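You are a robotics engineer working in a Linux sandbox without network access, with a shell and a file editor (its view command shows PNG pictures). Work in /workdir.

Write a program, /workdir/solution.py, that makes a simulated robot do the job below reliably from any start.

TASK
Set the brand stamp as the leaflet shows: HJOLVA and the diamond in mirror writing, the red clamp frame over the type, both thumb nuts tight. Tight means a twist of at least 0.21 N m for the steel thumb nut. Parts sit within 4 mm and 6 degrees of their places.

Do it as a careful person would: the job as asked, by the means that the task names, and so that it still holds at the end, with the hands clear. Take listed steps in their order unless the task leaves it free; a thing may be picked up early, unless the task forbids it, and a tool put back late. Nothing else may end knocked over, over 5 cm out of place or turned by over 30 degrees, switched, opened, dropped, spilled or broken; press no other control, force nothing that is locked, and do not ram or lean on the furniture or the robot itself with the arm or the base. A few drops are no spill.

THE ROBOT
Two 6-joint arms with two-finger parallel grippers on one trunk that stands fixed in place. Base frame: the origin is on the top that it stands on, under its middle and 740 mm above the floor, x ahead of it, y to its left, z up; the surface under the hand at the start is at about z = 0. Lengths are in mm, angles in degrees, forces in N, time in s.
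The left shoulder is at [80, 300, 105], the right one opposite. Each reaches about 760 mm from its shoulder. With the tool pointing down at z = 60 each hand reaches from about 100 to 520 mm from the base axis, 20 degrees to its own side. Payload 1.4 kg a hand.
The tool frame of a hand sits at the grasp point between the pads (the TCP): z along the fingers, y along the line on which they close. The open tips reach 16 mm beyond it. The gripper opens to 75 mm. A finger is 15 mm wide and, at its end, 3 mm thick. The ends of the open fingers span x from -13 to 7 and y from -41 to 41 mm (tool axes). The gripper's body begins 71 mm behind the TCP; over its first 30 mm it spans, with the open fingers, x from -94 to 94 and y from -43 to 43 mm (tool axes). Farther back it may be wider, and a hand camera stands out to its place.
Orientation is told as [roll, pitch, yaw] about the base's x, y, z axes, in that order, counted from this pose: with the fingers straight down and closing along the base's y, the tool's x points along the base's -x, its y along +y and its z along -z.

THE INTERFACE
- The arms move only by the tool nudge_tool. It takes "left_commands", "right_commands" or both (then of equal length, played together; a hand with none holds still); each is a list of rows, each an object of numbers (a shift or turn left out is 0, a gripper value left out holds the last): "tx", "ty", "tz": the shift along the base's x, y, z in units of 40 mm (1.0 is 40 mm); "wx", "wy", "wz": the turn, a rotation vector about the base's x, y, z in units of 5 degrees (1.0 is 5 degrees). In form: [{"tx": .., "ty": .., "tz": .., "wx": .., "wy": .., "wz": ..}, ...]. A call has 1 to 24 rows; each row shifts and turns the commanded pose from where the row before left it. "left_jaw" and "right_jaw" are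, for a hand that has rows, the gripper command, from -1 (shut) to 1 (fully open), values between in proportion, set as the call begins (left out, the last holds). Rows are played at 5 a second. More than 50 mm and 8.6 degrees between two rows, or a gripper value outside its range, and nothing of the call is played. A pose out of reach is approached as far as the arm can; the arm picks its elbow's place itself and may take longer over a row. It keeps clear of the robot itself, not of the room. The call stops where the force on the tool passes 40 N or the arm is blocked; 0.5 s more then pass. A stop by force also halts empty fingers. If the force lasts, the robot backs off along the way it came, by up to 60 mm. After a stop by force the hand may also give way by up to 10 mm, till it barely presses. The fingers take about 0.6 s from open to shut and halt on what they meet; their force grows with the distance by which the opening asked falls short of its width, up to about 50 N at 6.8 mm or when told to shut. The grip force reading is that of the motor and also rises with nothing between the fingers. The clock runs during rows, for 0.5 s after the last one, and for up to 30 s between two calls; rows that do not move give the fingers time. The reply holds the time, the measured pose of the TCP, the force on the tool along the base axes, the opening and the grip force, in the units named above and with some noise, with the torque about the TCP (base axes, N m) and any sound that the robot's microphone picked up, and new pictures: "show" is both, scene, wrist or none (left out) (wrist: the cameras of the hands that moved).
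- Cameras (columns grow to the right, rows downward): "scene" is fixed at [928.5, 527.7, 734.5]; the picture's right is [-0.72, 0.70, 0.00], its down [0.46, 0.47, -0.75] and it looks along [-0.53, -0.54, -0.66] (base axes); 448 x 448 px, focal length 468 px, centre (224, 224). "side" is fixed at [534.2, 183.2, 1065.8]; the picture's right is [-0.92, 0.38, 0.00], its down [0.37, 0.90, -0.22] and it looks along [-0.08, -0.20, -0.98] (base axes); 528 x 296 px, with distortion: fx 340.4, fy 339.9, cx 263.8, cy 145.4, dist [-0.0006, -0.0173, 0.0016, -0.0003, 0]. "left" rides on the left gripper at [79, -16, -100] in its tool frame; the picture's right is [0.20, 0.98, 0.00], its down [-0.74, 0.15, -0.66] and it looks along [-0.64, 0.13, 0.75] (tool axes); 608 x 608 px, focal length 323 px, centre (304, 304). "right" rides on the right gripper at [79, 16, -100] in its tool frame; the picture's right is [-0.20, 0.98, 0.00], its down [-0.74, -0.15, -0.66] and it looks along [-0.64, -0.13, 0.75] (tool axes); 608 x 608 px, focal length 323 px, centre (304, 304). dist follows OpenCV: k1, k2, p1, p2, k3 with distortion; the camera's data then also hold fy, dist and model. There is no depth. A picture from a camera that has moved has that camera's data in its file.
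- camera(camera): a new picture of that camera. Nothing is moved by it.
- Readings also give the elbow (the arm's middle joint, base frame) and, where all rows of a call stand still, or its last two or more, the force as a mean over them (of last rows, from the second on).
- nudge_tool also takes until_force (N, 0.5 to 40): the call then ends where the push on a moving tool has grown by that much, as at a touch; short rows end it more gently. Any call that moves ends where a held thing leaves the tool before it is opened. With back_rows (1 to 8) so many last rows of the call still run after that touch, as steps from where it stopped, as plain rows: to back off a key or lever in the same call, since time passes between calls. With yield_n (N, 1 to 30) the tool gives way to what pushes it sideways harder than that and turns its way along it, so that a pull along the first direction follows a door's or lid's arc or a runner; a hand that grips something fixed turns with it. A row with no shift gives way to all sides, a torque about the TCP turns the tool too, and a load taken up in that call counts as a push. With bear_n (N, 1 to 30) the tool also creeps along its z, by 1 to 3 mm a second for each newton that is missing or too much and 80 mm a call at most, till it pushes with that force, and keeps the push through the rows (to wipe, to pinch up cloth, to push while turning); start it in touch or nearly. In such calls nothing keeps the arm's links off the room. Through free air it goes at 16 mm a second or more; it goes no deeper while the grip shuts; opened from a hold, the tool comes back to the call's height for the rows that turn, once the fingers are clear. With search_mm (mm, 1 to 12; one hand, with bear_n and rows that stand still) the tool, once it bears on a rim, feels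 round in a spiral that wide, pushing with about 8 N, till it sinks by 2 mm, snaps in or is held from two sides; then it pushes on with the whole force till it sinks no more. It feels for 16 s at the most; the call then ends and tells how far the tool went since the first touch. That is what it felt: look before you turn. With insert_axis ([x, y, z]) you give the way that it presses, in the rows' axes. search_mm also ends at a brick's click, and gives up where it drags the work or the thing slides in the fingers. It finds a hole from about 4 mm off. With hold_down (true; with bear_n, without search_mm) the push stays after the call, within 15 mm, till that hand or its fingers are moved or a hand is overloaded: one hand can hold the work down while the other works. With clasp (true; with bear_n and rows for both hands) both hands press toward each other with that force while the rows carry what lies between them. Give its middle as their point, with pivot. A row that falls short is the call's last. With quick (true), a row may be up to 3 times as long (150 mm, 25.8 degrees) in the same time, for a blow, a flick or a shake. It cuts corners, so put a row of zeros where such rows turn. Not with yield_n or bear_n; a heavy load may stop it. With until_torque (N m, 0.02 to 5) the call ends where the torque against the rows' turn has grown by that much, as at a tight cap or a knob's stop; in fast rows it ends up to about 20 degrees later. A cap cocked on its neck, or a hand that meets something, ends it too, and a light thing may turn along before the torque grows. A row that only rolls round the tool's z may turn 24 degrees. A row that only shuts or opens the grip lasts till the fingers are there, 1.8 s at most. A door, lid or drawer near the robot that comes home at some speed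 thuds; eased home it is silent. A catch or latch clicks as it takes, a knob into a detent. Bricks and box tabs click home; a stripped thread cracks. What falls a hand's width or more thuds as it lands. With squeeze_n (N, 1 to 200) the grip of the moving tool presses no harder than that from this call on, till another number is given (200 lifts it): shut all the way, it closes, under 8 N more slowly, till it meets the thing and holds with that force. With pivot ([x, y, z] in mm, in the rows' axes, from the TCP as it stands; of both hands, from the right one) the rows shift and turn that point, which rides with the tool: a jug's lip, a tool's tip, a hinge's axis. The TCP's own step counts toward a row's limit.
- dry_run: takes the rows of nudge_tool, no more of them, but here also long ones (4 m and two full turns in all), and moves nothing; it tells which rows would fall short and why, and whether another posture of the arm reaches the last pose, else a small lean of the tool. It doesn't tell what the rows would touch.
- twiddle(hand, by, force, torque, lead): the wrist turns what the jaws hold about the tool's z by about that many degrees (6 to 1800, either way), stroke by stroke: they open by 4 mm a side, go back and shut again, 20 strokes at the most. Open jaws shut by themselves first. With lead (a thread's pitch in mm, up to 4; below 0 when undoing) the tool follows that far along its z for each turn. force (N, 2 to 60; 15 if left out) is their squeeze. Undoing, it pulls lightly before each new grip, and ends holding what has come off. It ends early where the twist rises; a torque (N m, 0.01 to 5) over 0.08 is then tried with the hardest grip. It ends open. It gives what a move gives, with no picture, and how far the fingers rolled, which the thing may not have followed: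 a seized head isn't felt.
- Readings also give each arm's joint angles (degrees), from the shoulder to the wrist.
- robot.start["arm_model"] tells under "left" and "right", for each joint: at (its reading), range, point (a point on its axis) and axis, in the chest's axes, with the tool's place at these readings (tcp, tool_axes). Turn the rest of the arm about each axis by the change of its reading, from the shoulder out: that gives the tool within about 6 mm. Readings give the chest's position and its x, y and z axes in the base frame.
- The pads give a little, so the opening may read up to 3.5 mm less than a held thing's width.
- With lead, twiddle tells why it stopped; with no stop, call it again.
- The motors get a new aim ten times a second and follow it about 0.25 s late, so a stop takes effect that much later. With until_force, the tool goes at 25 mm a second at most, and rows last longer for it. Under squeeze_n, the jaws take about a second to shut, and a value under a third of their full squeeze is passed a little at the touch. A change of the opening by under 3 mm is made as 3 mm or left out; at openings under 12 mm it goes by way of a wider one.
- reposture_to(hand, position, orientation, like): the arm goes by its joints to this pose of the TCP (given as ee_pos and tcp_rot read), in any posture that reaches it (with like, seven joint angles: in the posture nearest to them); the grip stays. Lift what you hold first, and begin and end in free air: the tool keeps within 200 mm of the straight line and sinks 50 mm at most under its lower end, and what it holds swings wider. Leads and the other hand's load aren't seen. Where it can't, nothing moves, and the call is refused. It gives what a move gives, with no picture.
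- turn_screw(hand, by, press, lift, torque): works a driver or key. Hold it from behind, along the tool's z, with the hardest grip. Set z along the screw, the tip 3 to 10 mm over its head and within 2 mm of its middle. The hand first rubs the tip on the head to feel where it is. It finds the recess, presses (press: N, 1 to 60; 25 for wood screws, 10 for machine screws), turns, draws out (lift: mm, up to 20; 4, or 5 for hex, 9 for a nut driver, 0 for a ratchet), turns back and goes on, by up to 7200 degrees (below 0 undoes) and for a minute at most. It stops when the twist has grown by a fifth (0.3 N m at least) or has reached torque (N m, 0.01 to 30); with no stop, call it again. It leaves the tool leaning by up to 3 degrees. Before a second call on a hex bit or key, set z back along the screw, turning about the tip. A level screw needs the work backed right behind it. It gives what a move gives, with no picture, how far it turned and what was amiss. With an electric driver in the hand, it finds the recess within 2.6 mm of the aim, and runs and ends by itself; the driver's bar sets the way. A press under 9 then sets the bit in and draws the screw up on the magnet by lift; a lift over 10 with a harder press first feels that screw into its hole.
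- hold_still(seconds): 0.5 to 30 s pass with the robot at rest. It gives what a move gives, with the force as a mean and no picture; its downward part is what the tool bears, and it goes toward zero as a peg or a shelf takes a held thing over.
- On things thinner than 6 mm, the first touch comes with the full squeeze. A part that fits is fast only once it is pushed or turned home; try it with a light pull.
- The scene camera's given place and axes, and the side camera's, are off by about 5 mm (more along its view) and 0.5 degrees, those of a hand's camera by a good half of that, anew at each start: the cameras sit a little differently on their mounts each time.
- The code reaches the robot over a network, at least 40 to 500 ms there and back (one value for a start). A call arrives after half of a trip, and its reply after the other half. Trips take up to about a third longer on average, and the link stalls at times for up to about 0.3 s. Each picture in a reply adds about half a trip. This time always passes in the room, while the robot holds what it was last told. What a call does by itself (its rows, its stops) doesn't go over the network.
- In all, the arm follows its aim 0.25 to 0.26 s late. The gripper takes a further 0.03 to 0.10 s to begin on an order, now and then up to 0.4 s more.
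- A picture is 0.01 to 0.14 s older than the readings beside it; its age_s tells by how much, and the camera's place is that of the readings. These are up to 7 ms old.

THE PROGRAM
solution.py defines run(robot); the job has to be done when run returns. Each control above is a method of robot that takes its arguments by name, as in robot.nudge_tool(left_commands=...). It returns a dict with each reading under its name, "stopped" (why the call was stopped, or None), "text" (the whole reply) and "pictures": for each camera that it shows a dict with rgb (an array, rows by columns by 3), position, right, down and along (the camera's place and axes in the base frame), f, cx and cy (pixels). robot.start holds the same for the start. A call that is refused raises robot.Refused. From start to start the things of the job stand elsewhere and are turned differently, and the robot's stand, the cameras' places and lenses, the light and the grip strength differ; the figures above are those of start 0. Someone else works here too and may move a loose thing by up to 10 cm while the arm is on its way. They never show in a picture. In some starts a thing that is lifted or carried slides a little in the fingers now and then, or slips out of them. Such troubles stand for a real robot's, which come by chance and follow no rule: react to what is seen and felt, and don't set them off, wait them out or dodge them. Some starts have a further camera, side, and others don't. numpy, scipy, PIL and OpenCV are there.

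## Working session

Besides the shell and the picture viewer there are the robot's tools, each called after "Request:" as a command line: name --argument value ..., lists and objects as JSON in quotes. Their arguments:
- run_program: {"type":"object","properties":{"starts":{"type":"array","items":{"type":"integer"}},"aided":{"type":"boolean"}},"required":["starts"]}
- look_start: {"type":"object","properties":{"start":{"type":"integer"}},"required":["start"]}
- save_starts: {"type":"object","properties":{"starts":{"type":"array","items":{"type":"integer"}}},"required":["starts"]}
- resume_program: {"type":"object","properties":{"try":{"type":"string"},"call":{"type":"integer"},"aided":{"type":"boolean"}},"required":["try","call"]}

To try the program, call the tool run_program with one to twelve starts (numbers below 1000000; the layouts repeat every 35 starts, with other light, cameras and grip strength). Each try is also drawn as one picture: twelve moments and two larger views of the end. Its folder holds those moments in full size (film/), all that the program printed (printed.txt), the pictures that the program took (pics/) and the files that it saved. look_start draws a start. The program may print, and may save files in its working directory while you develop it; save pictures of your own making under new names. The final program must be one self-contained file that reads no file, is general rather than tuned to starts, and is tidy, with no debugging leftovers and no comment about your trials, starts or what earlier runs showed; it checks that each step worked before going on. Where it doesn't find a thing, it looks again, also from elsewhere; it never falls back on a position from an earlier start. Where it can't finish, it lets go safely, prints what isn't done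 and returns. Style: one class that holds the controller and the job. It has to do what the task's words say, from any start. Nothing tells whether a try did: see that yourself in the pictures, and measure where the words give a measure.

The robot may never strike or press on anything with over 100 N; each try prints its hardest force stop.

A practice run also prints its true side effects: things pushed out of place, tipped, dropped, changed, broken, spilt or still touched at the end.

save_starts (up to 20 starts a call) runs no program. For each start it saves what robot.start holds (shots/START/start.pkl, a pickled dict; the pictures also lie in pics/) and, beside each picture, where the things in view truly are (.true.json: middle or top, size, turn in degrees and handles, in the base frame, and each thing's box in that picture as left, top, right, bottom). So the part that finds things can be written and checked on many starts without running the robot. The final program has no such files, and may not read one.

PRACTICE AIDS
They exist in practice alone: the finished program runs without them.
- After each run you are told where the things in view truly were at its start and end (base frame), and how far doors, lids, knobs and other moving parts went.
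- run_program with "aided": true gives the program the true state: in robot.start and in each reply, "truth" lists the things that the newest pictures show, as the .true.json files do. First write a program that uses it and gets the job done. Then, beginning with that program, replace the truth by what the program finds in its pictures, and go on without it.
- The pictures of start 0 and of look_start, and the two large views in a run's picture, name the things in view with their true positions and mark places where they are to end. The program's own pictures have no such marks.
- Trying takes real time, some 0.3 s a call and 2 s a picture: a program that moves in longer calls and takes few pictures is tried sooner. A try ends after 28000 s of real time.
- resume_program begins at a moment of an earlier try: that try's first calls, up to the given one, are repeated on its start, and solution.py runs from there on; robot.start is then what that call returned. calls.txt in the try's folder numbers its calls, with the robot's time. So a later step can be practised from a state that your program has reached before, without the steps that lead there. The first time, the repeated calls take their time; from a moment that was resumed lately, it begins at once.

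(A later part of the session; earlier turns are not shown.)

Request:
run_program --starts '[50,52,54,55,56,57,59,60]' --aided true

```text
start 50: the program ran to its end; ended at 2323 s after 980 calls; force stops 0; side effects: none; picture: runs/031_start50/film.png
truly, at the start (base frame, mm): stamp chase middle [402.0, 132.0, 20.0], turned -139.0 degrees; diamond type middle [393.0, -150.0, 18.0], turned 107.0 degrees; letter a type middle [185.0, 207.0, 18.0], turned 53.0 degrees; letter v type middle [518.0, 394.0, 18.0], turned -41.0 degrees; letter l type middle [194.0, 76.0, 18.0], turned -125.0 degrees; letter o type middle [288.0, 205.0, 18.0], turned -74.0 degrees; letter j type middle [244.0, 19.0, 18.0], turned -49.0 degrees; letter h type middle [666.0, 320.0, 18.0], turned 54.0 degrees; clamp frame middle [423.0, 464.0, 5.0], turned -112.0 degrees; steel thumb nut middle [571.0, 156.0, 6.0], turned -14.0 degrees; steel thumb nut middle [295.0, -17.0, 6.0], turned 125.0 degrees; trial roll middle [276.0, -488.0, 49.0], turned -175.0 degrees; leaflet middle [634.0, -16.0, 133.0], turned -128.0 degrees
truly, at the end (base frame, mm): stamp chase middle [402.0, 132.0, 20.0], turned -139.0 degrees; diamond type middle [459.0, 182.0, 28.0], turned 41.0 degrees; letter a type middle [442.0, 167.0, 28.0], turned -139.0 degrees; letter v type middle [421.0, 149.0, 28.0], turned -139.0 degrees; letter l type middle [403.0, 133.0, 28.0], turned -139.0 degrees; letter o type middle [384.0, 116.0, 28.0], turned 41.0 degrees; letter j type middle [366.0, 100.0, 28.0], turned -139.0 degrees; letter h type middle [349.0, 85.0, 28.0], turned 41.0 degrees; clamp frame middle [401.0, 132.0, 23.0], turned 41.0 degrees; steel thumb nut middle [573.0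, 154.0, 6.0], turned -15.0 degrees; steel thumb nut middle [161.0, 116.0, 6.0], turned -20.0 degrees; trial roll middle [276.0, -488.0, 49.0], turned -175.0 degrees
Trying again: dropped on purpose.
Trying again: dropped on purpose.
Trying again: dropped on purpose.
Trying again: dropped on purpose.
Trying again: dropped on purpose.
Trying again: dropped on purpose.
Trying again: dropped on purpose.
Trying again: dropped on purpose.
Trying again: dropped on purpose.
Trying again: the nut 1 is the wrong way up.
Trying again: there is no room to put the nut 1 down.
Trying again: there is no room to put the nut 1 down.
Trying again: there is no room to put the nut 1 down.
Trying again: there is no room to put the nut 1 down.
Trying again: there is no room to put the nut 1 down.
Trying again: there is no room to put the nut 1 down.
Trying again: there is no room to put the nut 1 down.
Trying again: there is no room to put the nut 1 down.
Trying again: there is no room to put the nut 1 down.
Trying again: there is no room to put the nut 1 down.
Trying again: there is no room to put the nut 1 down.
Trying again: there is no room to put the nut 1 down.
Trying again: there is no room to put the nut 1 down.
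Trying again: there is no room to put the nut 1 down.
Trying again: there is no room to put the nut 1 down.
Trying again: there is no room to put the nut 1 down.
Trying again: there is no room to put the nut 1 down.
Trying again: there is no room to put the nut 1 down.
Trying again: there is no room to put the nut 1 down.
Trying again: there is no room to put the nut 1 down.
Trying again: there is no room to put the nut 1 down.
Trying again: there is no room to put the nut 1 down.
Trying again: there is no room to put the nut 1 down.
Trying again: there is no room to put the nut 1 down.
Trying again: there is no room to put the nut 1 down.
Trying again: there is no room to put the nut 1 down.
Trying again: there is no room to put the nut 1 down.
Trying again: there is no room to put the nut 1 down.
Giving up: the nut 1 has failed too often.
Not done: the nut 1 is not set, the nut 2 is not set.

start 52: the program ran to its end; ended at 2293 s after 1127 calls; force stops 0; side effects: none; picture: runs/031_start52/film.png
truly, at the start (base frame, mm): stamp chase middle [391.0, 23.0, 20.0], turned -86.0 degrees; diamond type middle [113.0, 0.0, 18.0], turned -107.0 degrees; letter a type middle [297.0, -324.0, 18.0], turned 159.0 degrees; letter v type middle [411.0, 305.0, 18.0], turned -108.0 degrees; letter l type middle [144.0, -244.0, 18.0], turned -93.0 degrees; letter o type middle [209.0, 193.0, 18.0], turned -109.0 degrees; letter j type middle [374.0, -295.0, 18.0], turned -141.0 degrees; letter h type middle [206.0, -7.0, 18.0], turned 158.0 degrees; clamp frame middle [279.0, 102.0, 5.0], turned -93.0 degrees; steel thumb nut middle [504.0, 207.0, 6.0], turned 77.0 degrees; steel thumb nut middle [490.0, 52.0, 6.0], turned 62.0 degrees; leaflet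 middle [649.0, -24.0, 133.0], turned -91.0 degrees; trial roll middle [690.0, -500.0, 49.0], turned -130.0 degrees
truly, at the end (base frame, mm): stamp chase middle [391.0, 23.0, 20.0], turned -86.0 degrees; diamond type middle [386.0, 99.0, 28.0], turned 94.0 degrees; letter a type middle [387.0, 76.0, 28.0], turned -86.0 degrees; letter v type middle [389.0, 48.0, 28.0], turned -86.0 degrees; letter l type middle [391.0, 25.0, 28.0], turned -86.0 degrees; letter o type middle [393.0, -1.0, 28.0], turned 94.0 degrees; letter j type middle [394.0, -24.0, 28.0], turned -86.0 degrees; letter h type middle [396.0, -47.0, 28.0], turned -86.0 degrees; clamp frame middle [391.0, 23.0, 23.0], turned -86.0 degrees; steel thumb nut middle [383.0, 143.0, 33.0], turned 63.0 degrees; steel thumb nut middle [400.0, -96.0, 33.0], turned 58.0 degrees
Trying again: dropped on purpose.
Trying again: the fingers did not get hold of the diamond.
Trying again: the fingers did not get hold of the diamond.
Trying again: the fingers did not get hold of the diamond.
Trying again: dropped on purpose.
Trying again: the left arm was stopped: stopped in row 8 (left hand): the held thing left the tool; the commanded pose is now the measured one.
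Trying again: dropped on purpose.
Trying again: the right arm was stopped: stopped in row 7 (right hand): the held thing left the tool; the commanded pose is now the measured one.
Trying again: dropped on purpose.
Trying again: the left arm was stopped: stopped in row 6 (left hand): the held thing left the tool; the commanded pose is now the measured one.
Trying again: dropped on purpose.
Trying again: the right arm was stopped: stopped in row 7 (right hand): the held thing left the tool; the commanded pose is now the measured one.
Trying again: dropped on purpose.
Trying again: the right arm was stopped: stopped in row 6 (right hand): the held thing left the tool; the commanded pose is now the measured one.
Trying again: dropped on purpose.
Trying again: the frame was not seen under the hand.
Trying again: dropped on purpose.
Trying again: the right arm was stopped: stopped in row 6 (right hand): the held thing left the tool; the commanded pose is now the measured one.
Trying again: dropped on purpose.
Trying again: dropped on purpose.
The stamp is set.

start 54: the program ran to its end; ended at 3066 s after 1425 calls; force stops 0; side effects: none; picture: runs/031_start54/film.png
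truly, at the start (base frame, mm): stamp chase middle [371.0, 111.0, 20.0], turned -100.0 degrees; diamond type middle [472.0, -65.0, 18.0], turned 154.0 degrees; letter a type middle [542.0, -155.0, 18.0], turned -75.0 degrees; letter v type middle [169.0, 265.0, 18.0], turned -69.0 degrees; letter l type middle [403.0, -145.0, 18.0], turned 94.0 degrees; letter o type middle [273.0, 273.0, 18.0], turned 170.0 degrees; letter j type middle [305.0, -179.0, 18.0], turned 112.0 degrees; letter h type middle [476.0, 158.0, 18.0], turned 178.0 degrees; clamp frame middle [205.0, 73.0, 5.0], turned -73.0 degrees; steel thumb nut middle [325.0, 450.0, 6.0], turned -112.0 degrees; steel thumb nut middle [107.0, -88.0, 6.0], turned 19.0 degrees; leaflet middle [618.0, 127.0, 133.0], turned -90.0 degrees; trial roll middle [690.0, -450.0, 49.0], turned -130.0 degrees
truly, at the end (base frame, mm): stamp chase middle [371.0, 111.0, 20.0], turned -100.0 degrees; diamond type middle [384.0, 186.0, 28.0], turned -100.0 degrees; letter a type middle [380.0, 162.0, 28.0], turned -100.0 degrees; letter v type middle [375.0, 135.0, 28.0], turned -100.0 degrees; letter l type middle [371.0, 112.0, 28.0], turned -100.0 degrees; letter o type middle [367.0, 87.0, 28.0], turned 80.0 degrees; letter j type middle [363.0, 63.0, 28.0], turned -100.0 degrees; letter h type middle [359.0, 39.0, 28.0], turned -100.0 degrees; clamp frame middle [372.0, 110.0, 23.0], turned -100.0 degrees; steel thumb nut middle [391.0, 229.0, 33.0], turned -123.0 degrees; steel thumb nut middle [351.0, -8.0, 33.0], turned 40.0 degrees; leaflet middle [618.0, 127.0, 133.0], turned -90.0 degrees
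Trying again: dropped on purpose.
Trying again: dropped on purpose.
Trying again: dropped on purpose.
Trying again: dropped on purpose.
Trying again: dropped on purpose.
Trying again: dropped on purpose.
Trying again: dropped on purpose.
Trying again: the H was not seen under the hand.
Trying again: the H was not seen under the hand.
Trying again: dropped on purpose.
Trying again: dropped on purpose.
Trying again: the nut 1 was not seen under the hand.
Trying again: the fingers did not get hold of the nut 1.
Trying again: the nut 1 is the wrong way up.
Trying again: the nut 1 does not go onto its stud.
Trying again: dropped on purpose.
The stamp is set.

start 55: the program ran to its end; ended at 390 s after 204 calls; force stops 0; side effects: none; picture: runs/031_start55/film.png
truly, at the start (base frame, mm): stamp chase middle [390.0, 14.0, 20.0], turned -86.0 degrees; diamond type middle [478.0, 16.0, 18.0], turned 37.0 degrees; letter a type middle [313.0, -232.0, 18.0], turned 53.0 degrees; letter v type middle [399.0, 394.0, 18.0], turned -70.0 degrees; letter l type middle [195.0, -160.0, 18.0], turned -29.0 degrees; letter o type middle [341.0, 333.0, 18.0], turned 31.0 degrees; letter j type middle [305.0, -150.0, 18.0], turned 158.0 degrees; letter h type middle [431.0, 214.0, 18.0], turned 131.0 degrees; clamp frame middle [247.0, 226.0, 5.0], turned -175.0 degrees; steel thumb nut middle [471.0, 102.0, 6.0], turned -83.0 degrees; steel thumb nut middle [390.0, -238.0, 6.0], turned -25.0 degrees; leaflet middle [638.0, 41.0, 133.0], turned -85.0 degrees; trial roll middle [690.0, -500.0, 49.0], turned -130.0 degrees
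truly, at the end (base frame, mm): stamp chase middle [390.0, 14.0, 20.0], turned -86.0 degrees; diamond type middle [526.0, 15.0, 9.0], turned -79.0 degrees; letter a type middle [313.0, -232.0, 18.0], turned 53.0 degrees; letter v type middle [399.0, 394.0, 18.0], turned -70.0 degrees; letter l type middle [195.0, -160.0, 18.0], turned -29.0 degrees; letter o type middle [341.0, 333.0, 18.0], turned 31.0 degrees; letter j type middle [305.0, -150.0, 18.0], turned 158.0 degrees; letter h type middle [431.0, 214.0, 18.0], turned 131.0 degrees; clamp frame middle [247.0, 226.0, 5.0], turned -175.0 degrees; steel thumb nut middle [471.0, 102.0, 6.0], turned -83.0 degrees; steel thumb nut middle [390.0, -238.0, 6.0], turned -25.0 degrees
Trying again: dropped on purpose.
Trying again: the fingers cannot get at the diamond.
Trying again: the fingers cannot get at the diamond.
Trying again: the fingers cannot get at the diamond.
Trying again: the fingers cannot get at the diamond.
Trying again: the fingers cannot get at the diamond.
Trying again: the fingers cannot get at the diamond.
Trying again: the fingers cannot get at the diamond.
Trying again: the fingers cannot get at the diamond.
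Trying again: the fingers cannot get at the diamond.
Trying again: the fingers cannot get at the diamond.
Trying again: the fingers cannot get at the diamond.
Trying again: the fingers cannot get at the diamond.
Trying again: the fingers cannot get at the diamond.
Trying again: the fingers cannot get at the diamond.
Trying again: the fingers cannot get at the diamond.
Trying again: the fingers cannot get at the diamond.
Trying again: the fingers cannot get at the diamond.
Trying again: the fingers cannot get at the diamond.
Trying again: the fingers cannot get at the diamond.
Trying again: the fingers cannot get at the diamond.
Trying again: the fingers cannot get at the diamond.
Trying again: the fingers cannot get at the diamond.
Trying again: the fingers cannot get at the diamond.
Trying again: the fingers cannot get at the diamond.
Trying again: the fingers cannot get at the diamond.
Trying again: the fingers cannot get at the diamond.
Trying again: the fingers cannot get at the diamond.
Trying again: the fingers cannot get at the diamond.
Trying again: the fingers cannot get at the diamond.
Giving up: the diamond has failed too often.
Not done: the diamond is not set, the A is not set, the V is not set, the L is not set, the O is not set, the J is not set, the H is not set, the frame is not set, the nut 1 is not set, the nut 2 is not set.

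start 56: the program ran to its end; ended at 380 s after 203 calls; force stops 0; side effects: none; picture: runs/031_start56/film.png
truly, at the start (base frame, mm): stamp chase middle [386.0, 114.0, 20.0], turned 89.0 degrees; diamond type middle [482.0, -33.0, 18.0], turned -142.0 degrees; letter a type middle [407.0, -101.0, 18.0], turned -54.0 degrees; letter v type middle [251.0, 335.0, 18.0], turned -22.0 degrees; letter l type middle [380.0, -160.0, 18.0], turned -52.0 degrees; letter o type middle [436.0, 434.0, 18.0], turned 148.0 degrees; letter j type middle [227.0, -189.0, 18.0], turned -8.0 degrees; letter h type middle [328.0, 425.0, 18.0], turned -133.0 degrees; clamp frame middle [181.0, 92.0, 5.0], turned -107.0 degrees; steel thumb nut middle [456.0, 367.0, 6.0], turned -156.0 degrees; steel thumb nut middle [297.0, 99.0, 6.0], turned -140.0 degrees; leaflet middle [636.0, 115.0, 133.0], turned -88.0 degrees; trial roll middle [690.0, -450.0, 49.0], turned -130.0 degrees
truly, at the end (base frame, mm): stamp chase middle [386.0, 114.0, 20.0], turned 89.0 degrees; diamond type middle [443.0, -17.0, 9.0], turned 70.0 degrees; letter a type middle [407.0, -101.0, 18.0], turned -54.0 degrees; letter v type middle [251.0, 335.0, 18.0], turned -22.0 degrees; letter l type middle [380.0, -160.0, 18.0], turned -52.0 degrees; letter o type middle [436.0, 434.0, 18.0], turned 148.0 degrees; letter j type middle [227.0, -189.0, 18.0], turned -8.0 degrees; letter h type middle [328.0, 425.0, 18.0], turned -133.0 degrees; clamp frame middle [181.0, 92.0, 5.0], turned -107.0 degrees; steel thumb nut middle [456.0, 367.0, 6.0], turned -156.0 degrees; steel thumb nut middle [297.0, 99.0, 6.0], turned -140.0 degrees; leaflet middle [636.0, 115.0, 133.0],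 turned -88.0 degrees
Trying again: dropped on purpose.
Giving up: the diamond has failed too often.
Not done: the diamond is not set, the A is not set, the V is not set, the L is not set, the O is not set, the J is not set, the H is not set, the frame is not set, the nut 1 is not set, the nut 2 is not set.

start 57: the program ran to its end; ended at 489 s after 207 calls; force stops 0; side effects: none; picture: runs/031_start57/film.png
truly, at the start (base frame, mm): stamp chase middle [367.0, 104.0, 20.0], turned 90.0 degrees; diamond type middle [593.0, -95.0, 18.0], turned -28.0 degrees; letter a type middle [268.0, -54.0, 18.0], turned 131.0 degrees; letter v type middle [196.0, 169.0, 18.0], turned -4.0 degrees; letter l type middle [297.0, -137.0, 18.0], turned 35.0 degrees; letter o type middle [213.0, 356.0, 18.0], turned -95.0 degrees; letter j type middle [460.0, 131.0, 18.0], turned -19.0 degrees; letter h type middle [159.0, 263.0, 18.0], turned -53.0 degrees; clamp frame middle [277.0, 156.0, 5.0], turned -90.0 degrees; steel thumb nut middle [364.0, 307.0, 6.0], turned -50.0 degrees; steel thumb nut middle [185.0, 25.0, 6.0], turned 117.0 degrees; leaflet middle [652.0, 178.0, 133.0], turned -88.0 degrees; trial roll middle [690.0, -400.0, 49.0], turned -130.0 degrees
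truly, at the end (base frame, mm): stamp chase middle [367.0, 104.0, 20.0], turned 90.0 degrees; diamond type middle [630.0, -108.0, 9.0], turned 126.0 degrees; letter a type middle [268.0, -54.0, 18.0], turned 131.0 degrees; letter v type middle [196.0, 169.0, 18.0], turned -4.0 degrees; letter l type middle [297.0, -137.0, 18.0], turned 35.0 degrees; letter o type middle [213.0, 356.0, 18.0], turned -95.0 degrees; letter j type middle [460.0, 131.0, 18.0], turned -19.0 degrees; letter h type middle [159.0, 263.0, 18.0], turned -53.0 degrees; clamp frame middle [277.0, 156.0, 5.0], turned -90.0 degrees; steel thumb nut middle [364.0, 307.0, 6.0], turned -50.0 degrees; steel thumb nut middle [185.0, 25.0, 6.0], turned 117.0 degrees; leaflet middle [652.0, 178.0, 133.0], turned -88.0 degrees
Trying again: dropped on purpose.
Trying again: the fingers cannot get at the diamond.
Trying again: the fingers cannot get at the diamond.
Trying again: the fingers cannot get at the diamond.
Trying again: the fingers cannot get at the diamond.
Trying again: the fingers cannot get at the diamond.
Trying again: the fingers cannot get at the diamond.
Trying again: the fingers cannot get at the diamond.
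Trying again: the fingers cannot get at the diamond.
Trying again: the fingers cannot get at the diamond.
Trying again: the fingers cannot get at the diamond.
Trying again: the fingers cannot get at the diamond.
Trying again: the fingers cannot get at the diamond.
Trying again: the fingers cannot get at the diamond.
Trying again: the fingers cannot get at the diamond.
Trying again: the fingers cannot get at the diamond.
Trying again: the fingers cannot get at the diamond.
Trying again: the fingers cannot get at the diamond.
Trying again: the fingers cannot get at the diamond.
Trying again: the fingers cannot get at the diamond.
Trying again: the fingers cannot get at the diamond.
Trying again: the fingers cannot get at the diamond.
Trying again: the fingers cannot get at the diamond.
Trying again: the fingers cannot get at the diamond.
Trying again: the fingers cannot get at the diamond.
Trying again: the fingers cannot get at the diamond.
Trying again: the fingers cannot get at the diamond.
Trying again: the fingers cannot get at the diamond.
Trying again: the fingers cannot get at the diamond.
Giving up: the diamond has failed too often.
Not done: the diamond is not set, the A is not set, the V is not set, the L is not set, the O is not set, the J is not set, the H is not set, the frame is not set, the nut 1 is not set, the nut 2 is not set.

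start 59: the program ran to its end; ended at 2920 s after 1387 calls; force stops 0; side effects: none; picture: runs/031_start59/film.png
truly, at the start (base frame, mm): stamp chase middle [441.0, 222.0, 20.0], turned -77.0 degrees; diamond type middle [234.0, -15.0, 18.0], turned -7.0 degrees; letter a type middle [396.0, -350.0, 18.0], turned 57.0 degrees; letter v type middle [374.0, -62.0, 18.0], turned -28.0 degrees; letter l type middle [309.0, -76.0, 18.0], turned -119.0 degrees; letter o type middle [298.0, 198.0, 18.0], turned -178.0 degrees; letter j type middle [493.0, -71.0, 18.0], turned 89.0 degrees; letter h type middle [441.0, 1.0, 18.0], turned 117.0 degrees; clamp frame middle [343.0, -195.0, 5.0], turned 8.0 degrees; steel thumb nut middle [273.0, 411.0, 6.0], turned -142.0 degrees; steel thumb nut middle [267.0, -353.0, 6.0], turned -162.0 degrees; leaflet middle [648.0, 45.0, 133.0], turned -94.0 degrees; trial roll middle [690.0, -550.0, 49.0], turned -130.0 degrees
truly, at the end (base frame, mm): stamp chase middle [441.0, 222.0, 20.0], turned -77.0 degrees; diamond type middle [424.0, 296.0, 28.0], turned -77.0 degrees; letter a type middle [429.0, 273.0, 28.0], turned -77.0 degrees; letter v type middle [435.0, 247.0, 28.0], turned -77.0 degrees; letter l type middle [441.0, 223.0, 28.0], turned -77.0 degrees; letter o type middle [446.0, 199.0, 28.0], turned 103.0 degrees; letter j type middle [452.0, 175.0, 28.0], turned -77.0 degrees; letter h type middle [457.0, 153.0, 28.0], turned 103.0 degrees; clamp frame middle [440.0, 222.0, 23.0], turned 103.0 degrees; steel thumb nut middle [414.0, 339.0, 33.0], turned -107.0 degrees; steel thumb nut middle [468.0, 105.0, 33.0], turned -154.0 degrees
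Trying again: dropped on purpose.
Trying again: dropped on purpose.
Trying again: dropped on purpose.
Trying again: dropped on purpose.
Trying again: dropped on purpose.
Trying again: dropped on purpose.
Trying again: dropped on purpose.
Trying again: dropped on purpose.
Trying again: the J does not sit right.
Trying again: the left arm was stopped: stopped in row 12 (left hand): the held thing left the tool; the commanded pose is now the measured one.
Trying again: dropped on purpose.
Trying again: the nut 1 is the wrong way up.
Trying again: dropped on purpose.
The stamp is set.

start 60: the program ran to its end; ended at 2367 s after 1030 calls; force stops 0; side effects: none; picture: runs/031_start60/film.png
truly, at the start (base frame, mm): stamp chase middle [394.0, 94.0, 20.0], turned -85.0 degrees; diamond type middle [345.0, -319.0, 18.0], turned -12.0 degrees; letter a type middle [316.0, -133.0, 18.0], turned 144.0 degrees; letter v type middle [258.0, 154.0, 18.0], turned 103.0 degrees; letter l type middle [498.0, 111.0, 18.0], turned -82.0 degrees; letter o type middle [322.0, 366.0, 18.0], turned -32.0 degrees; letter j type middle [314.0, -221.0, 18.0], turned -54.0 degrees; letter h type middle [261.0, 412.0, 18.0], turned -98.0 degrees; clamp frame middle [210.0, -28.0, 5.0], turned 102.0 degrees; steel thumb nut middle [478.0, 374.0, 6.0], turned 23.0 degrees; steel thumb nut middle [434.0, -98.0, 6.0], turned 32.0 degrees; leaflet middle [649.0, 32.0, 133.0], turned -88.0 degrees; trial roll middle [690.0, -500.0, 49.0], turned -130.0 degrees
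truly, at the end (base frame, mm): stamp chase middle [307.0, 388.0, 20.0], turned -74.0 degrees; diamond type middle [286.0, 461.0, 28.0], turned 106.0 degrees; letter a type middle [293.0, 439.0, 28.0], turned -74.0 degrees; letter v type middle [300.0, 412.0, 28.0], turned -74.0 degrees; letter l type middle [307.0, 389.0, 28.0], turned -74.0 degrees; letter o type middle [313.0, 365.0, 28.0], turned -74.0 degrees; letter j type middle [320.0, 342.0, 28.0], turned -74.0 degrees; clamp frame middle [306.0, 387.0, 23.0], turned 105.0 degrees; steel thumb nut middle [274.0, 504.0, 33.0], turned 18.0 degrees; steel thumb nut middle [339.0, 273.0, 33.0], turned 53.0 degrees
Trying again: dropped on purpose.
Trying again: dropped on purpose.
Trying again: dropped on purpose.
Trying again: dropped on purpose.
Trying again: dropped on purpose.
Trying again: dropped on purpose.
Trying again: dropped on purpose.
Trying again: dropped on purpose.
Trying again: the frame does not go down.
Trying again: dropped on purpose.
Trying again: the nut 1 was not seen under the hand.
Trying again: dropped on purpose.
The stamp is set.
```

```bash
cd /workdir; wc -l src/*; ls runs | tail -20; cat x3.py; cat build.py
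```

```text
    76 src/a_math.py
   104 src/b_arm.py
   265 src/c_shapes.py
   327 src/d_find.py
   250 src/e_room.py
  1388 src/f_job.py
    37 src/g_dbg.py
  2447 total
027_start67
027_start88
027_start93
028_start44
028_start45
028_start46
028_start48
028_start49
028_start65
028_start68
029_start45
030_start45
031_start50
031_start52
031_start54
031_start55
031_start56
031_start57
031_start59
031_start60
# development only: the fingers let go of each listed part once, in mid-carry
DROP=set(LOOSE);_rng=np.random.default_rng(int(__import__('time').time()))
_travel=Typesetter.travel
def _travel2(self,side,goal,opening=None):
    if self.held in DROP and side==self.working:
        DROP.discard(self.held)
        w=route(side,self.goal[side],goal,self.calibration[side],self.balls(side,self.opening(side)),self.room(side))
        if w is not None:
            self.swing(side,[self.goal[side]+(w[0]-self.goal[side])*min(_rng.uniform(.1,1.4),1)])
            self.say('DROP',self.held,untwist(self.tool(side))[:3])
            q=self.goal[side]+(w[0]-self.goal[side])*.25+.01
            self.swing(side,[q],opening=min(75,self.opening(side)+14));self.wait(side,2);self.wait(side,4,opening=0)
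            raise RuntimeError('dropped on purpose')
    _travel(self,side,goal,opening)
Typesetter.travel=_travel2
import glob,sys,re
src=''.join(open(f).read() for f in sorted(glob.glob('/workdir/src/[a-f]_*.py')))
if 'final' in sys.argv: src=''.join(l for l in src.splitlines(True) if not l.rstrip().endswith('#dbg'))
else: src+='\n'+open('/workdir/src/g_dbg.py').read()
for f in sys.argv[1:]:
    if f.endswith('.py'): src+='\n'+open(f).read()
open('/workdir/solution.py','w').write(src);compile(src,'s','exec');print(len(src.splitlines()),'lines')
```

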